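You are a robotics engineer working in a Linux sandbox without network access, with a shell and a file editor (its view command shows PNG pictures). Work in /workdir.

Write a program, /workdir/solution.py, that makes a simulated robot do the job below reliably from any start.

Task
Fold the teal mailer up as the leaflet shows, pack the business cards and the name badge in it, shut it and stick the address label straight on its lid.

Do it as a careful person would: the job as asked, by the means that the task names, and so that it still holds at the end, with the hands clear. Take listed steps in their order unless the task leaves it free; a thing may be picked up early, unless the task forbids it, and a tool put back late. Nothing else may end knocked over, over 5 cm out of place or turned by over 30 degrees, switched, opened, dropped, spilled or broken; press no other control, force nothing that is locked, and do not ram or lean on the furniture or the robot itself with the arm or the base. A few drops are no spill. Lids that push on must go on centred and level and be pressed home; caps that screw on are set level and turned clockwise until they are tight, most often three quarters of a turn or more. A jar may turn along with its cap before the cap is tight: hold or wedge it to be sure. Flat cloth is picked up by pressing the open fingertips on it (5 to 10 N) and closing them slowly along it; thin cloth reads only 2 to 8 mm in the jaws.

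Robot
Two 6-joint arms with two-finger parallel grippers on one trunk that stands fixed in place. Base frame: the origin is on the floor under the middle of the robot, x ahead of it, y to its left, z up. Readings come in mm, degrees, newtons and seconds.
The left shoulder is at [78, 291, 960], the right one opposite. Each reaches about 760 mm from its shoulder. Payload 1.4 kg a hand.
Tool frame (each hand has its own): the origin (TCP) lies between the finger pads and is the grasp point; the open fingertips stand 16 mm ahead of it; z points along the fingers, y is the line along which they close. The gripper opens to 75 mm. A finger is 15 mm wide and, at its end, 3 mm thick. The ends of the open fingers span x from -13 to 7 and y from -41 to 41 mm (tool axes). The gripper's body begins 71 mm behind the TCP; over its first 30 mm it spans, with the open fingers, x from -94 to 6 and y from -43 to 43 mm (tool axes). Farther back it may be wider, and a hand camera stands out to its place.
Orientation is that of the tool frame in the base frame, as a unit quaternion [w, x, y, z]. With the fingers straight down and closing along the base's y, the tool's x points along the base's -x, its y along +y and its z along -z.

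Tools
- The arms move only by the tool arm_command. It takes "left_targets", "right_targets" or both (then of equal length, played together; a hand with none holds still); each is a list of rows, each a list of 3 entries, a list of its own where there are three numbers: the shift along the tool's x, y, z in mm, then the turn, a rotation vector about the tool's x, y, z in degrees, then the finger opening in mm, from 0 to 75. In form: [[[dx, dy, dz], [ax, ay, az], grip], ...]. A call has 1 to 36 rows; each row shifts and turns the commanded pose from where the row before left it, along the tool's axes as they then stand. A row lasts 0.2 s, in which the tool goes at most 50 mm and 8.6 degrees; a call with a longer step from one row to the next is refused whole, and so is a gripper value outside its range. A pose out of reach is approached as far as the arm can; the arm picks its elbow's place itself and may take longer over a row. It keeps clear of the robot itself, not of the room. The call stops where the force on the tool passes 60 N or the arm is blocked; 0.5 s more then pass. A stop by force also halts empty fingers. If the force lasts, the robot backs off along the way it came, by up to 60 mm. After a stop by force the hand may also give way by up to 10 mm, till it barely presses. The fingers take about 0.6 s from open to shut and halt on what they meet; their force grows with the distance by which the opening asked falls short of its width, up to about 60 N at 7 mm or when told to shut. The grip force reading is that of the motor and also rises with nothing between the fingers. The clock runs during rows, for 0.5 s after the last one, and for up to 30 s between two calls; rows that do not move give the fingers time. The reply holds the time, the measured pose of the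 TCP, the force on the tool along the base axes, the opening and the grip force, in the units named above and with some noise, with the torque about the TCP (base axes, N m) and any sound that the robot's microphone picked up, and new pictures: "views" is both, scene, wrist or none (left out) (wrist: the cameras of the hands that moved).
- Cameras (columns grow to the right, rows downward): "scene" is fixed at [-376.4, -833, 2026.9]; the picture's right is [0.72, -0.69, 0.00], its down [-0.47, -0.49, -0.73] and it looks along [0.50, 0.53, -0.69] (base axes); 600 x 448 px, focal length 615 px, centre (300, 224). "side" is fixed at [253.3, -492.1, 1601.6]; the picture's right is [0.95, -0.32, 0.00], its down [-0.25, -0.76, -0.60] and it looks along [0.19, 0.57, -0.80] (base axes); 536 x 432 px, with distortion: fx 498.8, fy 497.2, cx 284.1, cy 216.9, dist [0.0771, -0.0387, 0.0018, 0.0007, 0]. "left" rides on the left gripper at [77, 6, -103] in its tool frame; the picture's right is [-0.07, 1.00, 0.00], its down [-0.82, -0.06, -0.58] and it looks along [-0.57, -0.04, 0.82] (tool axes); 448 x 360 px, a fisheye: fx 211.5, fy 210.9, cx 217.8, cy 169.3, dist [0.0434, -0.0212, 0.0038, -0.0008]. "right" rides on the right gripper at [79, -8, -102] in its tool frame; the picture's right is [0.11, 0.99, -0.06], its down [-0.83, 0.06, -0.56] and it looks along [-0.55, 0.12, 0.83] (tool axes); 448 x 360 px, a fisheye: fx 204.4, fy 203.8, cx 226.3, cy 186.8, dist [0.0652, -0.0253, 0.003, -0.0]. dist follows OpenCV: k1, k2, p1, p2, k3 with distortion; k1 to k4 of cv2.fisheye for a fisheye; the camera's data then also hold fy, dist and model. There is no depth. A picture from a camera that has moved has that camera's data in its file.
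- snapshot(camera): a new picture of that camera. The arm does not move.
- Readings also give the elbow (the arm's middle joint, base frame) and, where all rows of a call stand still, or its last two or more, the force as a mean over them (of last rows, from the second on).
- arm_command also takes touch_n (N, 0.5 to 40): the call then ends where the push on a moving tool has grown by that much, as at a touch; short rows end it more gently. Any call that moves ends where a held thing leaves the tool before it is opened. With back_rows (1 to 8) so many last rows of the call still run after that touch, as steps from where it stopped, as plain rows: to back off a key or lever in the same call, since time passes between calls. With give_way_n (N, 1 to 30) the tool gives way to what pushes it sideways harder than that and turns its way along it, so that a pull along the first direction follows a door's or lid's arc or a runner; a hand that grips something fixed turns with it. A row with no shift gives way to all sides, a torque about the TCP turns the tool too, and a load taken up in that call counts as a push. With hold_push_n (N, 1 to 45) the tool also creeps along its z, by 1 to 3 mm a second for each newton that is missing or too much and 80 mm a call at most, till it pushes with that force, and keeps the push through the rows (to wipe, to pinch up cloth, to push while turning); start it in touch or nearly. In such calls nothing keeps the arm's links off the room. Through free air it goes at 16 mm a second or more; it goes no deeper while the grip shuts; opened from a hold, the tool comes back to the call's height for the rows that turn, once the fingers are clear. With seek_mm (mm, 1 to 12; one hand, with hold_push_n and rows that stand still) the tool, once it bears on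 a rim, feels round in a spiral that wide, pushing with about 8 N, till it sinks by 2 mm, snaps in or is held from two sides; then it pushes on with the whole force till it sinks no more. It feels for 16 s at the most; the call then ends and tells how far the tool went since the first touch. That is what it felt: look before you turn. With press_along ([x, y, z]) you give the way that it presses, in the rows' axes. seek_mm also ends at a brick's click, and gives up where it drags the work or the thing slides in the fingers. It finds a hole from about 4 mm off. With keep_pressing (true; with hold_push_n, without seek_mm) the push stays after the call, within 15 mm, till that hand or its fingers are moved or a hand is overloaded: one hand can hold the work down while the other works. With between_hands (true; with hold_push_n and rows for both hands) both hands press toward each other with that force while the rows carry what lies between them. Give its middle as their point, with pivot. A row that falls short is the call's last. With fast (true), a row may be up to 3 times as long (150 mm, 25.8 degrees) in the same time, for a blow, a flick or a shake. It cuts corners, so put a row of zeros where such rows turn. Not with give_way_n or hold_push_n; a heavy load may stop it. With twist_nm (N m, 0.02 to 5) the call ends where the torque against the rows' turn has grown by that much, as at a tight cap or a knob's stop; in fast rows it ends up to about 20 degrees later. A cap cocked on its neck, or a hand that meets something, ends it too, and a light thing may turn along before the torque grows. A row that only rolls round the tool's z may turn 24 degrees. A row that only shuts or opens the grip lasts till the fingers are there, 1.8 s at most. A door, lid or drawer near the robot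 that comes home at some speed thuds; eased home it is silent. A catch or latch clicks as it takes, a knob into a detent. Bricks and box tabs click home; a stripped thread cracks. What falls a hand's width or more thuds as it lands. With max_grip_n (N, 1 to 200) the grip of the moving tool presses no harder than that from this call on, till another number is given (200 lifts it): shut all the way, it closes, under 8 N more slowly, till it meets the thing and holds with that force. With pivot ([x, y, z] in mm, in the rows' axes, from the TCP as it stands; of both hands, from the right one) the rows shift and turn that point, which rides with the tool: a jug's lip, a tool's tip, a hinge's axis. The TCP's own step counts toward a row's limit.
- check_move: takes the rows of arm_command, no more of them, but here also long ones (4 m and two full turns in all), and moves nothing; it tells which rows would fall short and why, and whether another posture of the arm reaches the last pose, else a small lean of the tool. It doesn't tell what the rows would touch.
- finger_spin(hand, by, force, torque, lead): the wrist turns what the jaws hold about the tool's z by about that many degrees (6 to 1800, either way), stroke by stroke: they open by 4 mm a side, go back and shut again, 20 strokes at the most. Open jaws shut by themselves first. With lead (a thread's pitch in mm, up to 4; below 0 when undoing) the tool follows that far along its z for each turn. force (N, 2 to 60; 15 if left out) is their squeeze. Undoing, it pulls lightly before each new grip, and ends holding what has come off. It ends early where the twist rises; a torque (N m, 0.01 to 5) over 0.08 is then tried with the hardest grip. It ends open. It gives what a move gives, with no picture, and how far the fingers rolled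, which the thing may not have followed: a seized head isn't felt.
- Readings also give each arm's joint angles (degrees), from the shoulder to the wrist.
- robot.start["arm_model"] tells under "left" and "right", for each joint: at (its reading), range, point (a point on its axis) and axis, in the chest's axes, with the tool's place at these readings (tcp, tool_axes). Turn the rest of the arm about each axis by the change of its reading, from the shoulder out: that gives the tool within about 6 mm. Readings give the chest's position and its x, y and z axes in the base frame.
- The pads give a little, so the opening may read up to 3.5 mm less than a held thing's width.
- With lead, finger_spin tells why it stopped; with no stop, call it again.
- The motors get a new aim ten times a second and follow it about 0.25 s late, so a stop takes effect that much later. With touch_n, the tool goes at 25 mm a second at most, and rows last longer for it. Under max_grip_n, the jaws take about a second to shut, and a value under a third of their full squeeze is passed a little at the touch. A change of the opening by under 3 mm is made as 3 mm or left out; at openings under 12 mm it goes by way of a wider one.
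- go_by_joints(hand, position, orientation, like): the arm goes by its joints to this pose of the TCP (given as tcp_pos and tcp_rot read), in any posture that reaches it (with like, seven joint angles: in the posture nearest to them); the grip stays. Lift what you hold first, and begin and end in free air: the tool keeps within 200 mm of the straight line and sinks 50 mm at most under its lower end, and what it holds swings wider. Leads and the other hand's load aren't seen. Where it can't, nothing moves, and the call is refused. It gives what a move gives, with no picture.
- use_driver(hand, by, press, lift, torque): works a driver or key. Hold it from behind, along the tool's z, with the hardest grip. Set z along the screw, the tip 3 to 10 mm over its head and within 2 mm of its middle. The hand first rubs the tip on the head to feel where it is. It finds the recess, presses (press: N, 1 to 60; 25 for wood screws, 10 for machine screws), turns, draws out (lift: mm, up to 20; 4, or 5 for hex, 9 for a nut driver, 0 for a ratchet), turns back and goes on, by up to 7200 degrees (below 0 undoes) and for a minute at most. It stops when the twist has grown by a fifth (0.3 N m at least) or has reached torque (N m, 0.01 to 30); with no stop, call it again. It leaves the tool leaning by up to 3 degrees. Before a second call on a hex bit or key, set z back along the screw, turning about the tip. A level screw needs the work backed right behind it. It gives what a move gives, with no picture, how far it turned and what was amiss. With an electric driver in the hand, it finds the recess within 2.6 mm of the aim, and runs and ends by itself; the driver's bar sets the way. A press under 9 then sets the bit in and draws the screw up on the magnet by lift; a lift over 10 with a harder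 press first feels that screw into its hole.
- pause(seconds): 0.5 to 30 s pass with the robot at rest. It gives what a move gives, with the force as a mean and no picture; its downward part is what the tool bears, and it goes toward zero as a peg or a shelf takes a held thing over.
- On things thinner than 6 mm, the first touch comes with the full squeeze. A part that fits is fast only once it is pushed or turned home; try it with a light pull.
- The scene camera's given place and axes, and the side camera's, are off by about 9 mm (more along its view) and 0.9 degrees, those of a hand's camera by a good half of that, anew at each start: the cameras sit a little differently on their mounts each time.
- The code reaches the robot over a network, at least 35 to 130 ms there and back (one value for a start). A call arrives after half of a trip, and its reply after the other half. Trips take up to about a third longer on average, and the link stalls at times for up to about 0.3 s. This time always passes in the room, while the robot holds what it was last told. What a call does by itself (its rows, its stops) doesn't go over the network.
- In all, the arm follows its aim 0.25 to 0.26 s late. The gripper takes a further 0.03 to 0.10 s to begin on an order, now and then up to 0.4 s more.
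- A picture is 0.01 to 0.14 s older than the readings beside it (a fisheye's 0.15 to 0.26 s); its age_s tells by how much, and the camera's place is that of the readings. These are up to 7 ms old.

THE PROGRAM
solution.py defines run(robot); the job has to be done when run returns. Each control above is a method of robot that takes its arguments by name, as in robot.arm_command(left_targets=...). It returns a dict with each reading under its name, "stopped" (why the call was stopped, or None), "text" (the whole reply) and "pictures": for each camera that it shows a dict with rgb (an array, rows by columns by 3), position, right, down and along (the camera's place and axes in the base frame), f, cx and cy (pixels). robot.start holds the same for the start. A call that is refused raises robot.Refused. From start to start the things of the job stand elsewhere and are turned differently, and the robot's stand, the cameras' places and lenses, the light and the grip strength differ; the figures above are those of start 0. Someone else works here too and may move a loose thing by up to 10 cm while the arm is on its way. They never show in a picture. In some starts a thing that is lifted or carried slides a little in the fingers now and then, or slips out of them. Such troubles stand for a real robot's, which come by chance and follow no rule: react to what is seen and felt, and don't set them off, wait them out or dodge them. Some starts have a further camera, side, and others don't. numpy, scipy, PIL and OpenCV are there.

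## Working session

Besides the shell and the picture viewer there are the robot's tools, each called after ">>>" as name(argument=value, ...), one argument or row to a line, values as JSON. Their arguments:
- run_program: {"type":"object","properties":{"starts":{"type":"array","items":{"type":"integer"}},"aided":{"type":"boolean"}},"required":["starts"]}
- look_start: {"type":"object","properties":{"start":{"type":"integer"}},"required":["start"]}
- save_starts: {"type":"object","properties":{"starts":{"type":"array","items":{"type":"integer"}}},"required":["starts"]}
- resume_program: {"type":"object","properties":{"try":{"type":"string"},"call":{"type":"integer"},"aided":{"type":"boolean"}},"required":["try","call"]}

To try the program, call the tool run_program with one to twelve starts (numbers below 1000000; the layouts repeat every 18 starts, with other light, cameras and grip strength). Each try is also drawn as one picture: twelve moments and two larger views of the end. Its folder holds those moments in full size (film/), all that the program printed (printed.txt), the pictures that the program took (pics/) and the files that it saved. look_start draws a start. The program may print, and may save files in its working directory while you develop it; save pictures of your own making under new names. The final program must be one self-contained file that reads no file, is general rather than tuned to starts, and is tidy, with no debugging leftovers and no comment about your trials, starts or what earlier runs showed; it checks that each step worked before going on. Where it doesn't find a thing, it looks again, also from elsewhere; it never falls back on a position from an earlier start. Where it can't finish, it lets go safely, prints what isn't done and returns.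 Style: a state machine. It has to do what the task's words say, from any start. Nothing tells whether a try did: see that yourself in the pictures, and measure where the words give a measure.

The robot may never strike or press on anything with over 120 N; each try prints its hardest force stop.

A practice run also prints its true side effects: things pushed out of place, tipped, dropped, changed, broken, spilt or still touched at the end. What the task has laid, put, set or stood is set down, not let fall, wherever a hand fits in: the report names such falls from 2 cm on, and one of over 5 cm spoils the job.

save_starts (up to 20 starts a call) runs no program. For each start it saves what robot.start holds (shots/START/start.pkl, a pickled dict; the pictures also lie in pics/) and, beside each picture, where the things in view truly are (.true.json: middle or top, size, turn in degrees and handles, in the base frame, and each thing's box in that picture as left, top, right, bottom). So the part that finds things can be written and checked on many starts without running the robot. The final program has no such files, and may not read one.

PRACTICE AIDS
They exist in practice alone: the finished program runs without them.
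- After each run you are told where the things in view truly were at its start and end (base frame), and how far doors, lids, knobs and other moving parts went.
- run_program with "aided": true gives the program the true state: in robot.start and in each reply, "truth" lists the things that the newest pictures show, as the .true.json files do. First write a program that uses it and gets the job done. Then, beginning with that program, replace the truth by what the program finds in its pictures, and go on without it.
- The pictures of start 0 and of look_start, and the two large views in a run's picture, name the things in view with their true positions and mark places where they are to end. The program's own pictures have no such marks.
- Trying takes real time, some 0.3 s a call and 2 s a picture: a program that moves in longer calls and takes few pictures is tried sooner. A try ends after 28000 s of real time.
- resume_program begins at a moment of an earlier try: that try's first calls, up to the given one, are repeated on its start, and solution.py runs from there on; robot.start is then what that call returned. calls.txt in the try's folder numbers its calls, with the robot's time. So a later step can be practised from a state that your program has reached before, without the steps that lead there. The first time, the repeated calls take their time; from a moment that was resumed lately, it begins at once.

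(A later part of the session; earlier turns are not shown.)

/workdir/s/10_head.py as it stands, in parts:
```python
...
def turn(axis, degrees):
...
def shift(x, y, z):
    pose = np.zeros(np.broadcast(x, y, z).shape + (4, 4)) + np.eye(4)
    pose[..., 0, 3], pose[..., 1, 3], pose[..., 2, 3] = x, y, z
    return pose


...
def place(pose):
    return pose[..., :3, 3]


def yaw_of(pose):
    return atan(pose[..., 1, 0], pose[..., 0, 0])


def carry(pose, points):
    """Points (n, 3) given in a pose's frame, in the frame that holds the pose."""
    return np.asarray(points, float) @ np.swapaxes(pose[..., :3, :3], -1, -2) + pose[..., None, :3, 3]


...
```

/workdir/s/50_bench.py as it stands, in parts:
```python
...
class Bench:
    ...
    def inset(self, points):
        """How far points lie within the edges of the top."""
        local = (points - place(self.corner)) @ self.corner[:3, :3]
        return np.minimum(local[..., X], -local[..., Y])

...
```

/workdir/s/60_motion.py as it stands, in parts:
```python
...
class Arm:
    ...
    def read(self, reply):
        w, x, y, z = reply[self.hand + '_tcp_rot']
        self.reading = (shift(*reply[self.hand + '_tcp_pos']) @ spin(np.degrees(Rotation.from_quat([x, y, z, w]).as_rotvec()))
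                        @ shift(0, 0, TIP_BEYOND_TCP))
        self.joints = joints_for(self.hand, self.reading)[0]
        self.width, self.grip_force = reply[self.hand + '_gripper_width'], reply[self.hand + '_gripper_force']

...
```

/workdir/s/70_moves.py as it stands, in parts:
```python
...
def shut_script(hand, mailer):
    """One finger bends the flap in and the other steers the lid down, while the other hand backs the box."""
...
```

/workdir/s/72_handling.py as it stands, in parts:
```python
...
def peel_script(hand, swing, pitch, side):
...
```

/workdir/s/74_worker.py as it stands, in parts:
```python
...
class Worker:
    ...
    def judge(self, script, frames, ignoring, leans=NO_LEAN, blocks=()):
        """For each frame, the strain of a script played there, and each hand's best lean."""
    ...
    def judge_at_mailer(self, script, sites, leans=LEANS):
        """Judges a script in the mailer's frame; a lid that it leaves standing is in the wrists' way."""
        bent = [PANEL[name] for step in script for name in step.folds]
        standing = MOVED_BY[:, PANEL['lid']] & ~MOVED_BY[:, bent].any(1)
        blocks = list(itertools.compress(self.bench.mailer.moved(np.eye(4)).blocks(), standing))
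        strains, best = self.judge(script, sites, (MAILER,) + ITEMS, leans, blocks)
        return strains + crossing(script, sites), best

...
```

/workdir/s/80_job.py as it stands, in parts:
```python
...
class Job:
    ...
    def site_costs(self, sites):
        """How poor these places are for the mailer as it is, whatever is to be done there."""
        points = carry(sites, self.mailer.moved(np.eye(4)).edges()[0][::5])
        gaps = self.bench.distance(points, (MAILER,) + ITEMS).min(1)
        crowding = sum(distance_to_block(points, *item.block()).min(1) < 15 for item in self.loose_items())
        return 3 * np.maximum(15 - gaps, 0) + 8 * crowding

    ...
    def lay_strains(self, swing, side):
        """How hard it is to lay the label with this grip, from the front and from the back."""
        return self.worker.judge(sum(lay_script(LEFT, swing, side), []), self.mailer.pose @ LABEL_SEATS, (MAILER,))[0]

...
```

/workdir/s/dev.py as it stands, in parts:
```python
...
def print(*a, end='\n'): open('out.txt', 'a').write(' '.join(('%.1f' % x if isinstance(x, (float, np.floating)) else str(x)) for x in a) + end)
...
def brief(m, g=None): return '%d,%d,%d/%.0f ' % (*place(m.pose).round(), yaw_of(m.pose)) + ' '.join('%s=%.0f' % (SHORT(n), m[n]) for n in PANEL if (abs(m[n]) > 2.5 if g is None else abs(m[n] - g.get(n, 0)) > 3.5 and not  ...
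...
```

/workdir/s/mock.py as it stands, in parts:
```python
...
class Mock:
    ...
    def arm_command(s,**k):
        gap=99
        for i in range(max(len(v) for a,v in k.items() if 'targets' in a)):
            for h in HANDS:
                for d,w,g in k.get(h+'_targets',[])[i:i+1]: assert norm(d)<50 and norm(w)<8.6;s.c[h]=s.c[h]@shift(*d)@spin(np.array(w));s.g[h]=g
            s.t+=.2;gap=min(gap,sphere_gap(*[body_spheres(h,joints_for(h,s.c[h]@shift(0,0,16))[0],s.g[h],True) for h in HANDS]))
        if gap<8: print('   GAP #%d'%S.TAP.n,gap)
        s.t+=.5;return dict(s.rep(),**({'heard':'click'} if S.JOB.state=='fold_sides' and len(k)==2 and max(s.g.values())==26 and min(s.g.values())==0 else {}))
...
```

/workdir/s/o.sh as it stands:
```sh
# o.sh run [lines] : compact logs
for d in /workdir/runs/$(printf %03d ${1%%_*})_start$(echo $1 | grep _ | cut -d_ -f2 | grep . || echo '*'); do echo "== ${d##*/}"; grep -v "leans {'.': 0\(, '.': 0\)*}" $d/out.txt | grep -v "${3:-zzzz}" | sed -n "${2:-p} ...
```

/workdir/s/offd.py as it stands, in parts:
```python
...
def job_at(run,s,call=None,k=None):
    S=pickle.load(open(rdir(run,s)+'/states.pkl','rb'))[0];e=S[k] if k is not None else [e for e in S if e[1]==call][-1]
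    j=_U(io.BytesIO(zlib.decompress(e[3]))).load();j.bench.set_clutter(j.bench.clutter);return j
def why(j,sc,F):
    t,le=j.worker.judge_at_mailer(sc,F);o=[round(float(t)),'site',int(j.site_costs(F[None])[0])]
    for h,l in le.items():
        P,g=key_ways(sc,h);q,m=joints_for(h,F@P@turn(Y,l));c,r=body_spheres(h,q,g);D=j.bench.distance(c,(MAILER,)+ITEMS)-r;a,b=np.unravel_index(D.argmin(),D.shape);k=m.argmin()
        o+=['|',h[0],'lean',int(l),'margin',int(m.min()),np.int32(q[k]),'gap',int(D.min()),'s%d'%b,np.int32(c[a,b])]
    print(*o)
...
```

>>> resume_program(
  try="109_start4",
  call=151,
)

```text
start 4: the program ran to its end; ended at 422 s after 151 calls; force stops 0; side effects: post badge broken; the hand isn't clear of post badge; picture: runs/117_start4/film.png
truly, at the start (base frame, mm): teal mailer middle [520.0, 123.0, 744.0], turned 138.0 degrees; business cards middle [620.0, -277.0, 753.0], turned 52.0 degrees; teal mailer inside top [518.0, 120.0, 745.0], turned 138.0 degrees; name badge middle [436.0, -241.0, 751.0], turned -79.0 degrees; address label middle [640.0, 306.0, 818.0], turned -50.0 degrees; teal mailer right back ear middle [374.0, 143.0, 744.0], turned to 0.0 degrees (shut 90.0, open 0.0); teal mailer right lid wing middle [323.0, 73.0, 744.0], turned to 0.0 degrees (shut 90.0, open 0.0); teal mailer right inner wall middle [377.0, 251.0, 744.0], turned to 0.0 degrees (shut 90.0, open 0.0); teal mailer right wall top middle [400.0, 230.0, 744.0], turned to 0.0 degrees (shut 90.0, open 0.0); teal mailer right outer wall middle [423.0, 210.0, 744.0], turned to 0.0 degrees (shut 90.0, open 0.0); teal mailer lid middle [409.0, -1.0, 744.0], turned to -0.0 degrees (shut 90.0, open 0.0); teal mailer back wall middle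 [464.0, 60.0, 744.0], turned to -0.0 degrees (shut 90.0, open 0.0); teal mailer tuck flap middle [356.0, -61.0, 744.0], turned to -0.0 degrees (shut 90.0, open 0.0); teal mailer right front ear middle [483.0, 266.0, 744.0], turned to -0.0 degrees (shut 90.0, open 0.0); name slat middle [517.0, -468.0, 760.0], turned -83.0 degrees; teal mailer front wall middle [576.0, 186.0, 744.0], turned to 0.0 degrees (shut 90.0, open 0.0)
truly, at the end (base frame, mm): teal mailer middle [520.0, 123.0, 744.0], turned 138.0 degrees; business cards middle [620.0, -277.0, 753.0], turned 52.0 degrees; teal mailer inside top [518.0, 120.0, 745.0], turned 138.0 degrees; name badge middle [436.0, -241.0, 751.0], turned -78.0 degrees; address label middle [640.0, 306.0, 818.0], turned -50.0 degrees; teal mailer left lid wing middle [494.0, -78.0, 744.0], turned to 0.0 degrees (shut 90.0, open 0.0); teal mailer tuck flap middle [356.0, -61.0, 744.0], turned to -0.0 degrees (shut 90.0, open 0.0); name slat middle [517.0, -468.0, 760.0], turned -83.0 degrees; teal mailer lid middle [409.0, -1.0, 744.0], turned to -0.0 degrees (shut 90.0, open 0.0); name slat middle [555.0, -463.0, 760.0], turned -83.0 degrees; teal mailer left back ear middle [557.0, -20.0, 744.0], turned to 0.0 degrees (shut 90.0, open 0.0); name slat middle [593.0, -458.0, 760.0], turned -83.0 degrees; slat holder middle [612.0, -456.0, 750.0], turned -83.0 degrees; name slat middle [631.0, -453.0, 760.0], turned -83.0 degrees; teal mailer back wall middle [464.0, 60.0, 744.0], turned to -0.0 degrees (shut 90.0, open 0.0); name slat middle [668.0, -449.0, 760.0], turned -83.0 degrees
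truly, parts that move: teal mailer right back ear turns from 90 (shut) to 0 (open) degrees: 0 at the start, 0 to 0 on the way, 0 at the end; teal mailer right lid wing turns from 90 (shut) to 0 (open) degrees: 0 at the start, 0 to 0 on the way, 0 at the end; teal mailer right inner wall turns from 90 (shut) to 0 (open) degrees: 0 at the start, 0 to 0 on the way, 0 at the end; teal mailer right wall top turns from 90 (shut) to 0 (open) degrees: 0 at the start, 0 to 0 on the way, 0 at the end; teal mailer right outer wall turns from 90 (shut) to 0 (open) degrees: 0 at the start, 0 to 0 on the way, 0 at the end; teal mailer lid turns from 90 (shut) to 0 (open) degrees: -0 at the start, -0 to -0 on the way, -0 at the end; teal mailer back wall turns from 90 (shut) to 0 (open) degrees: -0 at the start, -0 to -0 on the way, -0 at the end; teal mailer tuck flap turns from 90 (shut) to 0 (open) degrees: -0 at the start, -0 to -0 on the way, -0 at the end
```

```bash
cd /workdir; cat runs/11[67]_start*/out.txt
```

```text
1 37.7 : 37.0/46S 37.2/46>37.0/46S 38.0/19>37.0/46S 37.0/46S 37.0/46S 37.0/46S 37.0/46S 37.0/46S 37.0/45S 37.0/46S
1 38.1 : 38.5/3 37.5/47>37.0/45 38.5/2 37.0/45 38.5/2 37.0/44S 38.5/2 37.0/45 38.5/3 37.0/45
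5 37.7 : 37.0/45S 37.0/46S 37.0/46S 37.0/45S 37.0/46S 37.0/46S 37.0/46S 37.0/45S 37.0/45S 37.0/45S
1 37.2 : 38.5/7 38.2/11 38.2/11 38.2/11 38.2/10 38.2/11 38.2/11 38.2/11 38.2/10 38.2/11
1 36.9 : 37.3/1 37.3/0 37.3/0 37.3/0 37.3/0 37.3/0 37.3/0 37.3/0 37.3/0 37.3/0
1 35.2 : 36.1/13 36.1/13 36.1/14 36.1/14 36.1/13 36.1/22>35.2/0Scrack 35.2/0 35.2/0 35.2/0 35.2/0
1 35.7 : 35.2/0 35.2/0 35.2/0 35.2/0 35.2/0 35.2/0 35.2/0 35.2/0 35.2/0 35.2/0
1 36.5 : 36.3/0 36.3/0 36.3/0 36.3/0 36.3/0 36.3/0 36.3/0 36.3/0 36.3/0 36.3/0
1 36.1 : 36.3/0 36.3/0 36.3/0 36.3/0 36.3/0 36.3/0 36.3/0 36.3/0 36.3/0 36.3/0
```

```bash
cd /workdir/s; cat > /workdir/solution.py <<'E'
import numpy as np
def run(robot):
    f=open('out.txt','w')
    def g(ws,d=(0,0,0),**k):
        r=robot.arm_command(right_targets=[[list(map(float,d)),[0,0,0],float(w)] for w in ws],**k)
        return '%.1f/%.0f%s%s'%(r['right_gripper_width'],r['right_gripper_force'],'S' if r['stopped'] else '',r.get('heard') or '')
    def P(*a): f.write(' '.join(map(str,a))+'\n'); f.flush()
    soft=robot.start['time_s']>600
    for w in (36-np.array([2.5,3.2,3.9,4.6]) if soft else 37.6-np.array([4.6,3.9,3.2,2.5])):
        o=[]
        for k in range(9):
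            a=g([50+.9*k],max_grip_n=200);b=g([w],max_grip_n=1);c=g([w]*3)
            o.append('%s%s'%(b,'>'+c if c[:4]!=b[:4] or 'S' in c else ''))
        P('%.1f'%w,':',*o)
        if 'crack' in ''.join(o): break
    g([60]*4)
E
```

```text
(no output)
```

>>> resume_program(
  try="105_start6",
  call=496,
)

```text
start 6: the program ran to its end; ended at 1016 s after 55 calls; force stops 0; side effects: post badge broken; the hand isn't clear of post badge; picture: runs/118_start6/film.png
truly, at the start (base frame, mm): teal mailer middle [439.0, -60.0, 758.0], turned -130.0 degrees; business cards middle [591.0, -393.0, 766.0], turned -166.0 degrees; teal mailer inside top [442.0, -62.0, 759.0], turned -130.0 degrees; name badge middle [403.0, -350.0, 765.0], turned 94.0 degrees; address label middle [585.0, 241.0, 832.0], turned -94.0 degrees; teal mailer front wall middle [375.0, -5.0, 758.0], turned to 0.0 degrees (shut 90.0, open 0.0); teal mailer right inner wall middle [315.0, -206.0, 758.0], turned to 0.0 degrees (shut 90.0, open 0.0); teal mailer right wall top middle [335.0, -183.0, 758.0], turned to 0.0 degrees (shut 90.0, open 0.0); teal mailer right front ear middle [297.0, -100.0, 758.0], turned to -0.0 degrees (shut 90.0, open 0.0); teal mailer right outer wall middle [355.0, -159.0, 758.0], turned to 0.0 degrees (shut 90.0, open 0.0); teal mailer right back ear middle [423.0, -206.0, 758.0], turned to 0.0 degrees (shut 90.0, open 0.0); teal mailer left front ear middle [455.0, 87.0, 758.0], turned to -0.0 degrees (shut 90.0, open 0.0); teal mailer right lid wing middle [494.0, -255.0, 758.0], turned to 0.0 degrees (shut 90.0, open 0.0); teal mailer left outer wall middle [523.0, 40.0, 758.0], turned to 0.0 degrees (shut 90.0, open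 0.0); teal mailer back wall middle [503.0, -114.0, 758.0], turned to -0.0 degrees (shut 90.0, open 0.0); teal mailer left wall top middle [543.0, 64.0, 758.0], turned to 0.0 degrees (shut 90.0, open 0.0)
truly, at the end (base frame, mm): teal mailer middle [414.0, 4.0, 758.0], turned -95.0 degrees; business cards middle [411.0, -33.0, 768.0], turned 175.0 degrees; teal mailer inside top [418.0, 4.0, 759.0], turned -95.0 degrees; name badge middle [400.0, -350.0, 765.0], turned 94.0 degrees; address label middle [585.0, 241.0, 832.0], turned -94.0 degrees; name slat middle [368.0, -584.0, 773.0], turned -103.0 degrees; slat holder middle [386.0, -588.0, 763.0], turned -103.0 degrees; teal mailer right outer wall middle [405.0, -96.0, 787.0], turned to 89.6 degrees (shut 90.0, open 0.0); teal mailer right back ear middle [437.0, -97.0, 785.0], turned to 89.5 degrees (shut 90.0, open 0.0); name slat middle [403.0, -592.0, 773.0], turned -103.0 degrees; teal mailer right inner wall middle [406.0, -91.0, 787.0], turned to 83.6 degrees (shut 90.0, open 0.0); teal mailer right wall top middle [405.0, -94.0, 815.0], turned to 95.6 degrees (shut 90.0, open 0.0); teal mailer right lid wing middle [461.0, -115.0, 871.0], turned to 0.1 degrees (shut 90.0, open 0.0); name slat middle [438.0, -600.0, 773.0], turned -103.0 degrees; name slat middle [473.0, -608.0, 773.0], turned -103.0 degrees; teal mailer back wall middle [470.0, -1.0, 787.0], turned to 89.1 degrees (shut 90.0, open 0.0)
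truly, parts that move: teal mailer front wall turns from 90 (shut) to 0 (open) degrees: 0 at the start, 0 to 0 on the way, 0 at the end; teal mailer right inner wall turns from 90 (shut) to 0 (open) degrees: 0 at the start, 0 to 83.6 on the way, 83.6 at the end; teal mailer right wall top turns from 90 (shut) to 0 (open) degrees: 0 at the start, 0 to 95.6 on the way, 95.6 at the end; teal mailer right front ear turns from 90 (shut) to 0 (open) degrees: -0 at the start, -0 to -0 on the way, -0 at the end; teal mailer right outer wall turns from 90 (shut) to 0 (open) degrees: 0 at the start, 0 to 89.6 on the way, 89.6 at the end; teal mailer right back ear turns from 90 (shut) to 0 (open) degrees: 0 at the start, 0 to 89.5 on the way, 89.5 at the end; teal mailer left front ear turns from 90 (shut) to 0 (open) degrees: -0 at the start, -0 to -0 on the way, -0 at the end; teal mailer right lid wing turns from 90 (shut) to 0 (open) degrees: 0 at the start, 0 to 0.1 on the way, 0.1 at the end
```

>>> resume_program(
  try="109_start11",
  call=193,
)

```text
start 11: the program ran to its end; ended at 533 s after 109 calls; force stops 0; side effects: post badge broken; the hand isn't clear of post badge; picture: runs/119_start11/film.png
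truly, at the start (base frame, mm): teal mailer middle [403.0, 37.0, 756.0], turned -106.0 degrees; business cards middle [391.0, -313.0, 764.0], turned -107.0 degrees; teal mailer inside top [407.0, 36.0, 757.0], turned -106.0 degrees; name badge middle [592.0, -224.0, 763.0], turned -152.0 degrees; address label middle [528.0, 324.0, 831.0], turned -118.0 degrees; teal mailer right inner wall middle [351.0, -148.0, 756.0], turned to 0.0 degrees (shut 90.0, open 0.0); teal mailer right wall top middle [359.0, -119.0, 756.0], turned to 0.0 degrees (shut 90.0, open 0.0); teal mailer right outer wall middle [368.0, -89.0, 756.0], turned to 0.0 degrees (shut 90.0, open 0.0); teal mailer right back ear middle [449.0, -104.0, 756.0], turned to 0.0 degrees (shut 90.0, open 0.0); teal mailer right front ear middle [290.0, -59.0, 756.0], turned to -0.0 degrees (shut 90.0, open 0.0); teal mailer left front ear middle [357.0, 177.0, 756.0], turned to -0.0 degrees (shut 90.0, open 0.0); teal mailer front wall middle [322.0, 59.0, 756.0], turned to 0.0 degrees (shut 90.0, open 0.0); teal mailer left outer wall middle [438.0, 162.0, 756.0], turned to 0.0 degrees (shut 90.0, open 0.0); teal mailer left wall top middle [446.0, 192.0, 756.0], turned to 0.0 degrees (shut 90.0, open 0.0); teal mailer right lid wing middle [534.0, -119.0, 756.0], turned to 0.0 degrees (shut 90.0, open 0.0); teal mailer left inner wall middle [455.0, 222.0, 756.0], turned to 0.0 degrees (shut 90.0, open 0.0)
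truly, at the end (base frame, mm): teal mailer middle [387.0, 0.0, 757.0], turned -90.0 degrees; business cards middle [391.0, -313.0, 764.0], turned -107.0 degrees; teal mailer inside top [391.0, 0.0, 758.0], turned -90.0 degrees; name badge middle [592.0, -223.0, 763.0], turned -151.0 degrees; address label middle [528.0, 324.0, 831.0], turned -118.0 degrees; teal mailer right lid wing middle [555.0, -115.0, 757.0], turned to 0.1 degrees (shut 90.0, open 0.0); teal mailer right back ear middle [469.0, -123.0, 757.0], turned to 0.1 degrees (shut 90.0, open 0.0); teal mailer right inner wall middle [387.0, -192.0, 757.0], turned to -0.0 degrees (shut 90.0, open 0.0); teal mailer right wall top middle [387.0, -162.0, 757.0], turned to 0.0 degrees (shut 90.0, open 0.0); teal mailer right outer wall middle [387.0, -130.0, 757.0], turned to 0.0 degrees (shut 90.0, open 0.0); teal mailer lid middle [554.0, -1.0, 757.0], turned to 0.0 degrees (shut 90.0, open 0.0); teal mailer tuck flap middle [634.0, -1.0, 757.0], turned to -0.0 degrees (shut 90.0, open 0.0); teal mailer back wall middle [471.0, 0.0, 757.0], turned to -0.0 degrees (shut 90.0, open 0.0); name slat middle [584.0, -496.0, 773.0], turned -91.0 degrees; name slat middle [545.0, -495.0, 773.0], turned -91.0 degrees; teal mailer right front ear middle [327.0, -122.0, 784.0], turned to -8.8 degrees (shut 90.0, open 0.0)
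truly, parts that move: teal mailer right inner wall turns from 90 (shut) to 0 (open) degrees: 0 at the start, 0 to 0 on the way, -0 at the end; teal mailer right wall top turns from 90 (shut) to 0 (open) degrees: 0 at the start, 0 to 0 on the way, 0 at the end; teal mailer right outer wall turns from 90 (shut) to 0 (open) degrees: 0 at the start, 0 to 0 on the way, 0 at the end; teal mailer right back ear turns from 90 (shut) to 0 (open) degrees: 0 at the start, 0 to 0.1 on the way, 0.1 at the end; teal mailer right front ear turns from 90 (shut) to 0 (open) degrees: -0 at the start, -8.8 to -0 on the way, -8.8 at the end; teal mailer left front ear turns from 90 (shut) to 0 (open) degrees: -0 at the start, -0 to -0 on the way, -0 at the end; teal mailer front wall turns from 90 (shut) to 0 (open) degrees: 0 at the start, 0 to 0 on the way, 0 at the end; teal mailer left outer wall turns from 90 (shut) to 0 (open) degrees: 0 at the start, 0 to 0 on the way, 0 at the end
```

```bash
cd /workdir; cat runs/11[89]_start*/out.txt
```

```text
33.5 : 35.1/3 34.1/5 34.5/3 34.6/2 33.5/5S 33.9/2 34.2/1 33.1/5 33.5/2
32.8 : 32.6/6 33.0/3 33.3/2 33.4/1 32.4/6 31.9/8crack>31.6/6 32.1/2 31.9/4 32.2/2
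33.0 : 36.7/5 36.7/5 36.4/5>36.5/5 46.6/1 36.5/5 35.8/17>36.5/5 36.4/5 36.2/5 36.5/2
33.7 : 36.4/3 36.5/1 36.4/4 36.5/1 35.8/19>36.2/5 36.4/2 35.5/18>36.2/5 35.8/9>36.0/5 36.4/1
34.4 : 35.8/8>36.0/5 35.5/17>36.0/5 36.4/2 36.5/1 36.2/3 36.4/1 35.8/5 35.5/18>35.8/5 36.4/1
35.1 : 36.2/4 36.4/1 36.2/3 36.0/5 36.4/1 35.6/0Scrack>35.6/0S 34.6/0 35.6/0 33.7/0
```

```bash
cd /workdir/s; cat 74_worker.py; cat > /tmp/g.py <<'E'
exec(open('offd.py').read())
for s,call in ((15,639),(3,554),(17,458)):
    j=job_at(109,s,call);lab=j.bench.things[LABEL];print(s,place(lab.pose),yaw_of(lab.pose),brief(j.mailer)[:18])
    for side in (1,-1):
        print(side,'lay',[tuple(np.int32(j.lay_strains(sw,side)).clip(0,999).tolist()) for sw in range(-75,76,15)])
        print(side,'peel',[int(min(j.worker.judge(peel_script(LEFT,sw,p,side),lab.pose,(LABEL,))[0] for p in range(30,56,5))) for sw in range(-75,76,15)])
E
python3 /tmp/g.py
```

```text
# ------------------------------------------------------------------------------ playing scripts

LEANS = np.array([0, -6, 6, -12, 12, -18, 18, -24, 24.0])      # about the line on which the jaws close
NO_LEAN = LEANS[:1]


def key_ways(script, hand):
    """Poses and openings that stand for all of a hand's waypoints."""
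    ways = [way for step in script if step.hand == hand for way in step.ways]
    marks = np.array([(way.pose[:3] * [70, 70, 70, 1]).ravel() for way in ways])
    chosen = [0]
    while (gaps := norm(marks[:, None] - marks[chosen], axis=-1).min(1)).max() > 22:
        chosen.append(gaps.argmax())
    return np.array([ways[k].pose for k in chosen]), np.array([ways[k].grip for k in chosen])


def crossing(script, frames):
    """For each frame, the strain of a gripper coming close to the other arm in a script."""
    latest, gaps = {}, np.inf
    for step in script:
        for way in (step.ways[0], step.ways[len(step.ways) // 2], step.ways[-1]):
            joints = pushing_joints(step.hand, joints_for(step.hand, frames @ way.pose)[0], frames[..., :3, :3] @ way.force)
            centres, radii = body_spheres(step.hand, joints, way.grip, True)
            latest[step.hand] = [(centres[..., part, :], radii[part]) for part in (GRIPPER, BERTH)]
            for (gripper, _), (_, berth) in itertools.permutations(latest.values(), 2):
                gaps = np.minimum(gaps, sphere_gap(gripper, berth))
    return 2 * np.clip(10 - gaps, 0, 10)


class Worker:
    """Judges where a script can be played, and plays it."""

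    def __init__(self, hands):
        self.hands, self.bench = hands, hands.bench

    def strains(self, hand, poses, grips, ignoring, frames=None, blocks=()):
        """For each pose: 0 if it is well in reach and clear of everything, else the more the worse."""
        joints, margin = joints_for(hand, poses)
        centres, radii = body_spheres(hand, joints, grips)
        gaps = (self.bench.distance(centres, ignoring) - radii).min(-1)
        above = np.delete(self.bench.above_top(centres) - radii, TIP_SPHERES, -1).min(-1)
        for block in blocks:
            hand_gaps = distance_to_block(carry(inv(frames), centres), *block) - radii
            gaps = np.minimum(gaps, 7 + np.delete(hand_gaps, TIP_SPHERES, -1).min(-1) / 3)
        return 4 * np.maximum(6 - margin, 0) + 3 * np.maximum(12 - gaps, 0) + 3 * np.maximum(2 - above, 0)

    def judge(self, script, frames, ignoring, leans=NO_LEAN, blocks=()):
        """For each frame, the strain of a script played there, and each hand's best lean."""
        total, best, frames = 0, {}, frames[..., None, :, :]
        for hand in {step.hand for step in script}:
            poses, grips = key_ways(script, hand)
            strains = np.array([self.strains(hand, frames @ poses @ turn(Y, lean), grips, ignoring, frames, blocks).max(-1)
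                                + 0.6 * abs(lean) for lean in leans])
            total, best[hand] = total + strains.min(0), leans[strains.argmin(0)]
        return total, best

    def judge_at_mailer(self, script, sites, leans=LEANS):
        """Judges a script in the mailer's frame; a lid that it leaves standing is in the wrists' way."""
        bent = [PANEL[name] for step in script for name in step.folds]
        standing = MOVED_BY[:, PANEL['lid']] & ~MOVED_BY[:, bent].any(1)
        blocks = list(itertools.compress(self.bench.mailer.moved(np.eye(4)).blocks(), standing))
        strains, best = self.judge(script, sites, (MAILER,) + ITEMS, leans, blocks)
        return strains + crossing(script, sites), best

    def sweeps(self, script, frame, leans):
        """For each hand, the spheres (x, y, z, radius) that cover its arm's way through a script."""
        spheres = {}
        for hand, lean in leans.items():
            poses, grips = key_ways(script, hand)
            centres, radii = body_spheres(hand, joints_for(hand, frame @ poses @ turn(Y, lean))[0], grips)
            spheres[hand] = np.c_[centres.reshape(-1, 3), np.tile(radii, len(poses))]
        return spheres

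    def withdraw(self, hand):
        """Lets go of the mailer, if the hand is at it, and draws the fingers out the way they point."""
        arm = self.hands[hand]
        if self.bench.clearance(*arm.spheres(arm.joints, arm.width)) > 20:
            return
        here, opening = arm.pose, min(arm.width + 22, WIDE_OPEN) if arm.width > arm.aim.grip + 0.3 else arm.width
        poses = shift(*(60 * unit(UP * np.c_[[0.3, 0.8, 2, 6]] - here[:3, 2])).T) @ here
        strains = self.strains(hand, poses, opening, (MAILER,) + ITEMS)
        self.hands.follow(hand, [Way(here, arm.aim.grip)] + [Way(here, opening)] * 3 + [Way(poses[strains.argmin()], opening)])

    def play(self, script, frame, leans=None):
        for step in script:
            lean = turn(Y, leans[step.hand] if leans else 0)
            ways = [way._replace(pose=frame @ way.pose @ lean, force=frame[:3, :3] @ way.force) for way in step.ways]
            if step.routed:
                self.hands.go(step.hand, ways[0].pose, ways[0].grip)
                self.hands.settle(step.hand)
                ways = ways[1:]
            if step.steer:
                self.hands.steer(step.hand, ways, step.steer)
            else:
                self.hands.follow(step.hand, ways)
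            if step.firm:
                self.hands.press_on(step.hand)
            if step.width and not step.width[0] < self.hands[step.hand].width < step.width[1]:
                raise Setback(f'the {step.hand} hand does not hold what it should')
            if step.rest:
                self.hands.wait(step.rest)
            self.bench.mailer = self.bench.mailer.folded(step.folds)


15 [635.7 216.2 819. ] -9.18549227918992 367,56,744/-83 fr=
1 lay [(165, 839), (255, 874), (248, 865), (171, 813), (171, 701), (171, 555), (194, 376), (215, 221), (333, 115), (515, 190), (655, 254)]
1 peel [246, 203, 94, 12, 0, 0, 0, 0, 0, 32, 304]
-1 lay [(46, 726), (137, 818), (255, 867), (235, 873), (205, 815), (406, 719), (414, 585), (297, 415), (297, 231), (244, 68), (355, 0)]
-1 peel [338, 55, 0, 0, 0, 0, 0, 4, 82, 193, 262]
3 [439.9 427.8 828.3] 22.305906901158245 383,40,754/-87 fr=
1 lay [(63, 909), (167, 955), (166, 957), (143, 914), (143, 813), (143, 675), (130, 503), (177, 298), (312, 173), (513, 173), (668, 260)]
1 peel [209, 219, 126, 19, 5, 2, 0, 0, 0, 10, 22]
-1 lay [(0, 780), (74, 884), (155, 945), (173, 962), (131, 915), (275, 829), (429, 704), (303, 543), (282, 348), (248, 117), (373, 0)]
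-1 peel [22, 10, 0, 0, 0, 2, 3, 72, 175, 255, 154]
17 [681.3  34.8 823.1] 0.5236034563727342 488,-93,749/-82 fr
1 lay [(0, 999), (0, 999), (10, 999), (13, 999), (0, 999), (0, 999), (291, 989), (707, 732), (999, 442), (999, 261), (999, 159)]
1 peel [106, 24, 0, 21, 66, 107, 120, 394, 690, 874, 1043]
-1 lay [(0, 999), (0, 999), (0, 999), (0, 999), (28, 999), (140, 999), (262, 999), (368, 999), (664, 761), (909, 407), (999, 27)]
-1 peel [189, 28, 0, 4, 25, 13, 110, 227, 338, 527, 737]
```

```bash
cd /workdir/s; cat 70_moves.py
```

```text
# ------------------------------------------------------------------- moves in the mailer's frame

Step = namedtuple('Step', 'hand ways routed width rest folds firm steer', defaults=(False, None, 0, {}, False, 0))
Step.__doc__ = """Part of a script. routed: the first waypoint is reached on a planned way. width: the
opening that has to be read after it. rest: seconds to wait then. folds: the creases' new angles.
firm: the hand pushes on till it has really reached the last waypoint. steer: the force that the
hand may add to keep to every waypoint."""
ONE_WALL, DOUBLE_WALL = (0.4, 5.0), (3.0, 16.0)
SPRING = 0.6            # the part of a bend that stays in a crease
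FIRST_PEAK = 118        # as far as a wrist can twist the front wall
SET_TIME = 12           # how long a crease is held overbent


def tip(x, y, z, along, camera=(0, -1, 0)):
    """A fingertip pose, by its place, the way the fingers point and the side the camera is on."""
    return shift(x, y, z) @ facing(along, camera)


def down(newtons):
    return 0, 0, -newtons


def leaning(hand, x, y, z, lean):
    """A pose with the jaws closing along y and the hand leaning out to its own side."""
    return tip(x, y, z, (-SIDE[hand] * lean, 0, -1), (SIDE[hand], 0, 0))


def hold_down(hand, x, y, opening, force, tilt=0.0):
    """Steps that press the card to the bench, and that leave it; with a tilt the hand leans to the front."""
    high, low, on = (shift(SIDE[hand] * x, y, z) @ turn(X, tilt) @ leaning(hand, 0, 0, 0, 0.8) for z in (70, 9, 1))
    return ([Step(hand, [Way(high, opening), Way(low, opening, speed=20), Way(on, opening), Way(on, opening, force)], True)],
            [Step(hand, [Way(on, opening), Way(high, opening, speed=20)])])


def pinch(hand, pose, opening=34, distance=60):
    return [Step(hand, [Way(pose @ shift(0, 0, -distance), opening), Way(pose, opening)] + [Way(pose)] * 4, True, ONE_WALL)]


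def unpinch(hand, pose, opening=26, distance=60):
    return [Step(hand, [Way(pose)] + [Way(pose, opening)] * 3 + [Way(pose @ shift(0, 0, -distance), opening, speed=18)])]


def on_front_wall(hand, angle):
    return shift(0, -HALF_DEPTH, 0) @ turn(X, 90 - angle) @ leaning(hand, SIDE[hand] * 52, 0, 32, 0.75)


def carry_script(hand, mailer, move):
    """Takes the mailer by its front wall and sets it down so much farther on."""
    hold, raised = on_front_wall(hand, mailer['front']), shift(0, 0, 5)
    return pinch(hand, hold) + [Step(hand, [Way(raised @ hold), Way(raised @ move @ hold)], width=ONE_WALL)] + unpinch(hand, move @ hold)


def first_fold_script(hand, mailer, tilt):
    """One open finger's flat lifts the jutting edge of the front wall; then the jaws shut on it and twist it on."""
    def at(angle, opening=0.0, push=0.0, out=0.0, above=0.0):
        edge = place(shift(SIDE[hand] * 36, -HALF_DEPTH - out, above) @ turn(X, -angle) @ shift(0, -WALL, 0))
        depth = np.interp(angle, (62, 78), (min(WIDE_OPEN * sin(tilt) - 4, 25), 24))
        slope = np.interp(angle + 2 * above, (0, 78, 180), (tilt, 12, -90))
        return Way(shift(*edge) @ turn(X, slope) @ leaning(hand, 0, opening / 2, -depth, 0.35), opening, (0, push, 0), 12 if out else 6)

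    hold, leave = hold_down(OTHER[hand], 0, 40, 52, (0, -2.5, -22))
    start, rest = np.clip(mailer['front'], 0, 60), 66
    lift = [at(a, np.interp(a, (20, 78), (WIDE_OPEN, 20)), np.interp(a, (12, 45, 78), (6, 3.5, 2.3))) for a in np.linspace(start, 78, 8)]
    return (hold + [Step(hand, [at(start, lift[0].grip, 0, *away) for away in ((14, 42), (14, 18), (8, 0))] + lift[:1] + lift
                         + [at(78, 10, 2)] * 2 + [at(78)] * 3, True, ONE_WALL)]
            + leave + [Step(OTHER[hand], [Way(leaning(OTHER[hand], -SIDE[hand] * 120, 0, 110, 0.8), 44, speed=24)]),
                       Step(hand, [at(angle) for angle in np.linspace(78, FIRST_PEAK, 5)], width=ONE_WALL, rest=SET_TIME),
                       Step(hand, [at(angle) for angle in np.linspace(FIRST_PEAK, 78, 4)], folds={'front': rest})] + unpinch(hand, at(78).pose))


def front_script(hand, mailer, peak):
    """A fingertip bends the front wall over, while the other hand holds the blank in line with it."""
    def at(angle, above=0.0):
        wall = shift(SIDE[hand] * 26, -HALF_DEPTH, above) @ turn(X, -angle)
        return Way(tip(*place(wall @ shift(0, -42, -4)), (-SIDE[hand] * 0.55, 0.3, -1), (SIDE[hand], 0, 0)), 0,
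                   np.interp(angle, (75, 118, 150), (0, 2.6, 3.2)) * wall[:3, 2], 10)

    hold, leave = hold_down(OTHER[hand], 0, 75, 60, (0, -1.5, -22))
    start = mailer['front'] - 28
    return hold + [Step(hand, [at(start, 55)] + [at(a) for a in np.linspace(start, peak, 10)], True, rest=SET_TIME, firm=True),
                   Step(hand, [at(a) for a in np.linspace(peak, 58, 6)] + [at(58, 50)], folds={'front': SPRING * peak})] + leave


def under_flap(hand, angle, x=60, above=0.0, radius=188):
    s, ahead = SIDE[hand], np.interp(angle, (13, 40, 60, 90), (0.32, 0.45, 0.45, 0.1))
    return tip(s * x, HALF_DEPTH + radius * cos(angle) + 8 * sin(min(angle, 90)), radius * sin(angle) - 20 * max(cos(angle), 0) + above,
               (-s * 0.7, ahead, -np.interp(angle, (8, 20, 28, 52), (0.6, 0.15, 0.25, 0.6))), (-s * ahead, -0.7, 0))


def lift_lid_script(hand, mailer):
    """The other hand tips the blank up by its front wall, so that this one gets under the flap and raises the lid."""
    other, s = OTHER[hand], SIDE[hand]
    wall = on_front_wall(other, mailer['front'])
    tipped = shift(-s * 220, 0, 3) @ turn(Y, -s * 8.5) @ shift(s * 220, 0, 0) @ wall
    hold, leave = hold_down(other, 30, 8, 0, (0, 1, -15), 16)
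    return (pinch(other, wall)
            + [Step(hand, [Way(under_flap(hand, 8, 122, 70)), Way(under_flap(hand, 8, 122, -3))], True),
               Step(other, [Way(tipped, speed=9)], width=ONE_WALL),
               Step(hand, [Way(under_flap(hand, 8, 60, -3)), Way(under_flap(hand, 13, 48), speed=9)]),
               Step(other, [Way(wall, speed=9)])]
            + unpinch(other, wall) + hold
            + [Step(hand, [Way(under_flap(hand, a, 52), speed=16) for a in (20, 28, 40, 52, 70, 86, 102)], rest=SET_TIME),
               Step(hand, [Way(under_flap(hand, a), speed=20) for a in (80, 60, 38)] + [Way(under_flap(hand, 38, 135))], folds={'back': 46})]
            + leave)


def back_script(hand, mailer, peak=None):
    """A fingertip tips the lid forward; with a peak it then slides down to the back wall and bends that over."""
    def at(angle, radius=188, push=0.0, x=60):
        return Way(under_flap(hand, angle, x, 0, radius), 0, (0, -min(push, 0.8), -push), 20 - 2 * push)

    hold, leave = hold_down(OTHER[hand], 192, 0, 60, down(14))
    start = mailer['back'] + 0.7 * mailer['lid'] - 12
    tipping = [at(start, x=135)] + [at(a) for a in np.linspace(start, 104, 7)]
    away = [at(80), at(65), at(65, x=135)]
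    if peak is None:
        return hold + [Step(hand, tipping + away, True, folds={'back': 88})] + leave
    bending = [at(120, 188, 0.4), at(136, 188, 0.6), at(137, 125, 1.2), at(141, 88, 2.4), at(peak, 76, 4)]
    return hold + [Step(hand, tipping + bending, True, rest=SET_TIME, firm=True),
                   Step(hand, [at(138, 85, 1.2), at(120, 110, 0.4), at(100, 150)] + away, folds={'back': SPRING * peak, 'lid': 5, 'front': 74})] + leave


# By the ear's angle: how the fingers point inward and backward, their roll, and the fingertip's height.
EAR_SWEEP = {'front': np.array([(60, 0.8, 0.75, 0, 12), (132, 0.8, 0.35, 0, 12)]),
             'back': np.array([(30, 0.9, 0.1, 0, 12), (60, 0.9, 0.75, 0, 13), (82, 0.95, 1.3, 18, 15), (105, 0.95, 1.3, 18, 15),
                               (135, 0.45, 1.15, 0, 12)])}


def ear_steps(hand, end, start, peak):
    """A fingertip sweeps an ear round its crease, low down where the card is stiffest."""
    s, k = SIDE[hand], {'front': -1, 'back': 1}[end]

    def at(angle, out=0.0, above=0.0):
        inward, backward, roll, z = (np.interp(angle, EAR_SWEEP[end][:, 0], column) for column in EAR_SWEEP[end].T[1:])
        radius = np.interp(angle, (100, 132), (38, 42))
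        return Way(tip(s * (98.4 + radius * cos(angle) + out), k * (HALF_DEPTH - radius * sin(angle)), z + above, (-s * inward, backward, -1))
                   @ turn(Z, s * roll), speed=10)

    first = start - 36
    return [Step(hand, [at(first, 60, 22), at(first, 35)] + [at(a) for a in np.linspace(first, peak, 8)], True, rest=SET_TIME),
            Step(hand, [at(a) for a in np.linspace(peak, 55, 4)] + [at(55, 60, 22)], folds={f'{hand} {end} ear': 90})]


def ears_script(hand, mailer, peaks):
    other = OTHER[hand]
    wall, upright = on_front_wall(other, mailer['front']), on_front_wall(other, 88)
    steps = pinch(other, wall) + [Step(other, [Way(upright, force=down(5))])]
    for end, peak in peaks.items():
        steps += ear_steps(hand, end, mailer[f'{hand} {end} ear'], peak)
    return steps + unpinch(other, wall)


def astride_side(hand, x, z, lean):
    """A pose with the jaws closing across a side wall, leaning out by so many degrees."""
    return tip(SIDE[hand] * x, 0, z, (-SIDE[hand] * sin(lean), np.interp(lean, (45, 63), (0.84, 0.4)), -cos(lean)))


def side_script(hand, mailer):
    """Gets under a side panel, stands it up and rolls its inner half down over the ears."""
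    other, s = OTHER[hand], SIDE[hand]
    wall, upright = on_front_wall(other, mailer['front']), on_front_wall(other, 89)

    def outer_tip_at(x, z, lean, opening):
        return Way(astride_side(hand, x - opening / 2 * cos(lean), z + opening / 2 * sin(lean), lean), opening)

    def under(angle, out=0.0):
        return outer_tip_at(103 + out + radius * cos(angle), radius * sin(angle), np.interp(angle, (40, 75), (63, 50)), gape)

    def fork(lean, opening, z, inward, downward):
        return [outer_tip_at(102, z, lean, opening)._replace(force=(-s * inward, 0, -downward), speed=8)] * 3

    curled = mailer[f'{hand} top'] + mailer[f'{hand} inner'] > 40
    steps, start, (radius, gape) = pinch(other, wall), 40, (44, 54) if curled else (95, 0)
    if mailer[f'{hand} outer'] < 35:
        edge, roll = (HALF_WIDTH, 19) if mailer[f'{other} outer'] > 45 else (220, 13)
        rolled = shift(-s * edge, 0, 0) @ turn(Y, -s * roll) @ shift(s * edge, 0, 0)
        steps += [Step(hand, [Way(astride_side(hand, 246, 64, 63))], True),
                  Step(other, [Way(upright), Way(rolled @ on_front_wall(other, 76), speed=7)], width=ONE_WALL),
                  Step(hand, [under(start)])]
    else:
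        start = mailer[f'{hand} outer'] - 18
        steps += [Step(hand, [under(start, 55), under(start)], True)]
    return steps + [
        Step(other, [Way(upright, speed=6), Way(upright, force=down(9))], width=ONE_WALL),
        Step(hand, [under(a) for a in np.linspace(start, 90, 5)] + fork(50, 50, 45, 0.5, 0) + fork(25, 50, 45, 0.5, 0.8) + fork(5, 48, 40, 0.3, 1.3)
             + fork(0, 38, 28, 0.3, 1.3) + fork(0, 25, 29, 0, 0.6), folds={f'{hand} outer': 90, f'{hand} top': 87, f'{hand} inner': 93})
    ] + unpinch(other, upright) + [Step(other, [Way(leaning(other, -s * 170, -60, 120, 0.75), 26, speed=24)])]


def squeeze_step(hand, opening):
    pose = astride_side(hand, 98, 29, 2)
    return Step(hand, [Way(pose, opening, speed=8)] * 3 + [Way(pose)] * 5, width=DOUBLE_WALL)


def lever_steps(hand):
    """The jaws lean on the doubled side wall more and more, which shears its tabs into their slots."""
    return [Step(hand, [Way(astride_side(hand, 98 + 1.1 * lean, 29, -lean), 0, down(min(0.55 * lean, 15)), 8)])
            for lean in (13, 20, 26, 31, 35, 39, 43, 47)]


def leave_side(hand, opening):
    return [Step(hand, [Way(astride_side(hand, 98, 34, 0), opening), Way(shift(0, -22, 0) @ astride_side(hand, 98, 90, 0), opening, speed=18)])]


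def straddle_side(hand):
    return [Step(hand, leave_side(hand, 32)[0].ways[::-1], True)]


def on_lid(hand, x, beyond, lean, lid=-3.0, twist=0.0):
    """A pinch on the raised lid, so far beyond the flap's crease."""
    crease = shift(SIDE[hand] * x, HALF_DEPTH + 1, WALL) @ turn(X, lid) @ shift(0, 0, LID_DEPTH)
    return crease @ turn(X, twist) @ leaning(hand, 0, 0, beyond, lean)


def wing_script(hand, mailer, peak):
    """One hand steadies the lid while the other's fingertip sweeps a wing round."""
    other, s = OTHER[hand], SIDE[hand]
    lid = mailer['back'] + mailer['lid'] - 90

    def at(angle, radius=36.0):
        heading = 17 + 0.4 * max(0, angle - 40)
        return Way(tip(s * (LID_HALF_WIDTH + radius * cos(angle)), 61 - radius * sin(angle), 120,
                       (-s * cos(heading), sin(heading), -0.4)), speed=10)

    first = mailer[f'{hand} wing'] - 45
    clear, hold = on_lid(other, 120, 36, 1.2, lid), on_lid(other, 55, -14, 1.2, lid)
    return [Step(other, [Way(clear, 45), Way(hold, 45)] + [Way(hold)] * 4 + [Way(on_lid(other, 55, -14, 1.2), force=down(3))], True, ONE_WALL),
            Step(hand, [Way(shift(s * 55, 0, 0) @ at(first, 42).pose), at(first, 42)] + [at(a) for a in np.linspace(first + 20, peak, 9)],
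                 True, rest=SET_TIME),
            Step(hand, [at(150), at(120, 42), at(85, 50), at(60, 90)], folds={f'{hand} wing': 97}),
            Step(other, [Way(hold)] + [Way(hold, 45)] * 3 + [Way(clear, 45, speed=18)])]


def flap_script(hand, mailer, peak):
    """One hand pinches the tuck flap and twists it forward, while the other holds the box."""
    def at(twist, lid=mailer['back'] + mailer['lid'] - 90):
        return on_lid(hand, 20, 18, 1.0, lid, twist)

    other, start, rest = OTHER[hand], mailer['flap'], SPRING * peak
    wall = on_front_wall(other, 90)
    bend = [Way(at(twist, np.interp(twist, (0, 60, 110), (-3, -14, -24))), 0, (0, 0.6, -2), 8) for twist in np.linspace(start, peak, 5)]
    return (pinch(other, wall) + [Step(other, [Way(wall, force=down(9))])] + pinch(hand, at(start), 45, 85)
            + [Step(hand, bend, width=ONE_WALL, rest=SET_TIME, folds={'flap': rest, 'lid': 0})]
            + unpinch(hand, at(rest, 0), 20, 75) + unpinch(other, wall))


def tuck_stages(lid, flap):
    """The way of tucking in: the lid's angle, the flap's, how far down the flap the finger is, and the hand's tilt.

    A lid that stands stiffly bears a fingertip on the flap's face. One that hangs ajar would give way
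    to that, so there the finger's flat draws the flap in by its edge."""
    if lid < 36:
        held = 1.5 * max(lid, 0) + 2
        tilt = 5 + 0.45 * held
        corners = [(lid, flap, 42, tilt), (held, 84, 42, tilt), (held, 114, 38, tilt)]
    else:
        corners = [(lid, flap, 62, np.clip(lid + flap - 100, 3, 20)), (50, max(flap, 72), 65, 13), (49, 92, 65, 17), (47, 115, 64, 20), (49, 116, 42, 27)]
    corners = np.array(corners + [(58, 116, 38, 30), (70, 115, 33, 26), (76, 110, 24, 15), (83, 102, 11, 6)])
    return np.vstack([np.linspace(a, b, 1 + int(norm((b - a) * [1.3, 1, 1, 0]) / 9), endpoint=False)
                      for a, b in zip(corners, corners[1:])] + [corners[-1]])


def shut_script(hand, mailer):
    """One finger bends the flap in and the other steers the lid down, while the other hand backs the box."""
    hinge = shift(-SIDE[hand] * 20, HALF_DEPTH, WALL)

    def by_flap(lid, flap, radius, tilt, slack=0.0, above=0.0):
        near = (place(turn(X, lid) @ shift(0, 0, LID_DEPTH) @ turn(X, flap) @ shift(0, 1.5, min(radius, FLAP)))
                + place(turn(X, tilt) @ shift(0, 0, min(FLAP - radius, 0))))
        span = (1 - near @ [0, cos(lid), sin(lid)]) / cos(lid - tilt)
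        opening = min(span + slack, WIDE_OPEN)
        return Way(hinge @ shift(*near + above * UP) @ turn(X, tilt) @ leaning(hand, 0, (opening - slack * (radius > FLAP)) / 2, 0, 0.3), opening, speed=7)

    def on_top(push, above=0.0):
        return Way(leaning(hand, place(hinge)[X], -36, WALL + above, 0.3), 62, down(push), 7 + above / 6)

    def behind(x, gap, z, push=0.0):
        return Way(tip(-s * x, HALF_DEPTH + 5 + gap, z, (s * 0.9, -0.03, -1)), 0, down(push))

    other, s = OTHER[hand], SIDE[hand]
    stages = tuck_stages(mailer['back'] + mailer['lid'] - 90, mailer['flap'])
    return [Step(other, [behind(150, 30, 50), behind(25, 16, 10), behind(25, 0, 6), behind(25, 0, 0), behind(25, 0, 0, 10)], True),
            Step(hand, [by_flap(*stages[0], 10, above) for above in (40, 2)], True),
            Step(hand, [by_flap(*stage) for stage in stages[1:]], steer=7),
            Step(hand, [on_top(3), on_top(8)], rest=SET_TIME),
            Step(hand, [on_top(0), on_top(0, 70)], folds={'lid': 88, 'flap': 92}),
            Step(other, [behind(25, 0, 0), behind(25, 16, 12), behind(150, 30, 50)])]


def press_steps(hand, x, y, push, z=WALL + 2):
    high, on = (leaning(hand, x, y, z + above, 0.6) for above in (40, 0))
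    return [Step(hand, [Way(high), Way(on), Way(on, force=down(push)), Way(on), Way(high, speed=20)], True)]
```

```bash
cd /workdir/s; sh o.sh 109_17 | grep -A1 -m3 " shut" | head -8; cat > /tmp/g.py <<'E'
exec(open('offd.py').read())
j=job_at(109,17,458);m=j.mailer
print(place(j.bench.corner),yaw_of(j.bench.corner))
def supported(poses):
    floor = carry(poses, [(x, -HALF_DEPTH, 0) for x in (-HALF_WIDTH, HALF_WIDTH)])
    return j.bench.inset(floor).min(-1)
xs=np.arange(335,531,15.);ys=np.arange(-240,241,24.);ws=np.arange(-122,-57,8.)
S=np.array(list(itertools.product(xs,ys,ws)));sites=shift(S[:,0],S[:,1],place(m.pose)[Z])@turn(Z,S[:,2])
ok=(supported(sites)>10)
sc=j.site_costs(sites)
for hand in (RIGHT,LEFT):
    s=shut_script(hand,m);why(j,s,m.pose)
    c=j.worker.judge_at_mailer(s,sites,NO_LEAN)[0]
    A=c.reshape(len(xs),len(ys),-1).min(-1);B=np.where(ok,c+sc,999).reshape(len(xs),len(ys),-1).min(-1)
    ch=lambda v:'.' if v>=100 else str(int(v//10))
    for x,a,b in zip(xs,A,B): print(int(x),''.join(map(ch,a)),' ',''.join(map(ch,b)))
E
python3 /tmp/g.py
```

```text
#458 t1105 shut
 site 0 [485 -96 748.6] -82.0 166.6 [173 880]
--
#471 t1139 shut
 T 486,-93,748/-80 
--
#479 t1161 shut
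 T 483,-93,748/-79 
[470.7 262.5 747.5] -14.500000000000002
52 site 0 | l lean -6 margin 22 [25 73 50 25 59 43] gap 20 s19 [614  -9 814] | r lean -24 margin -2 [ 17  53  26  85  50 -77] gap 148 s10 [538 -70 904]
335 00000000000006.......   .....................
350 00000000000039.......   .....................
365 0000000000017........   .....................
380 000000000005.........   .....................
395 000000000028.........   .....................
410 00000000016..........   .....................
425 0000000016...........   .....................
440 100000025............   .....................
455 22121237.............   9....................
470 5444558..............   545.8................
485 78667................   78667................
500 .79..................   .79..................
515 .....................   .....................
530 .....................   .....................
209 site 0 | l lean -24 margin -34 [ 36  57  26  62  65 -40] gap 159 s7 [494 -78 857] | r lean -24 margin 24 [-6 66 51 44 46  2] gap 77 s37 [ 645 -362  963]
335 .......60000000000000   .....................
350 .......93000000000000   .....................
365 ........7100000000000   .....................
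380 .........500000000000   .....................
395 .........820000000000   .....................
410 ..........61000000000   .....................
425 ...........6100000000   .....................
440 ............520000001   .....................
455 .............73212122   .....................
470 ..............8554445   .....................
485 ................76687   .....................
500 ..................97.   .....................
515 .....................   .....................
530 .....................   .....................
```

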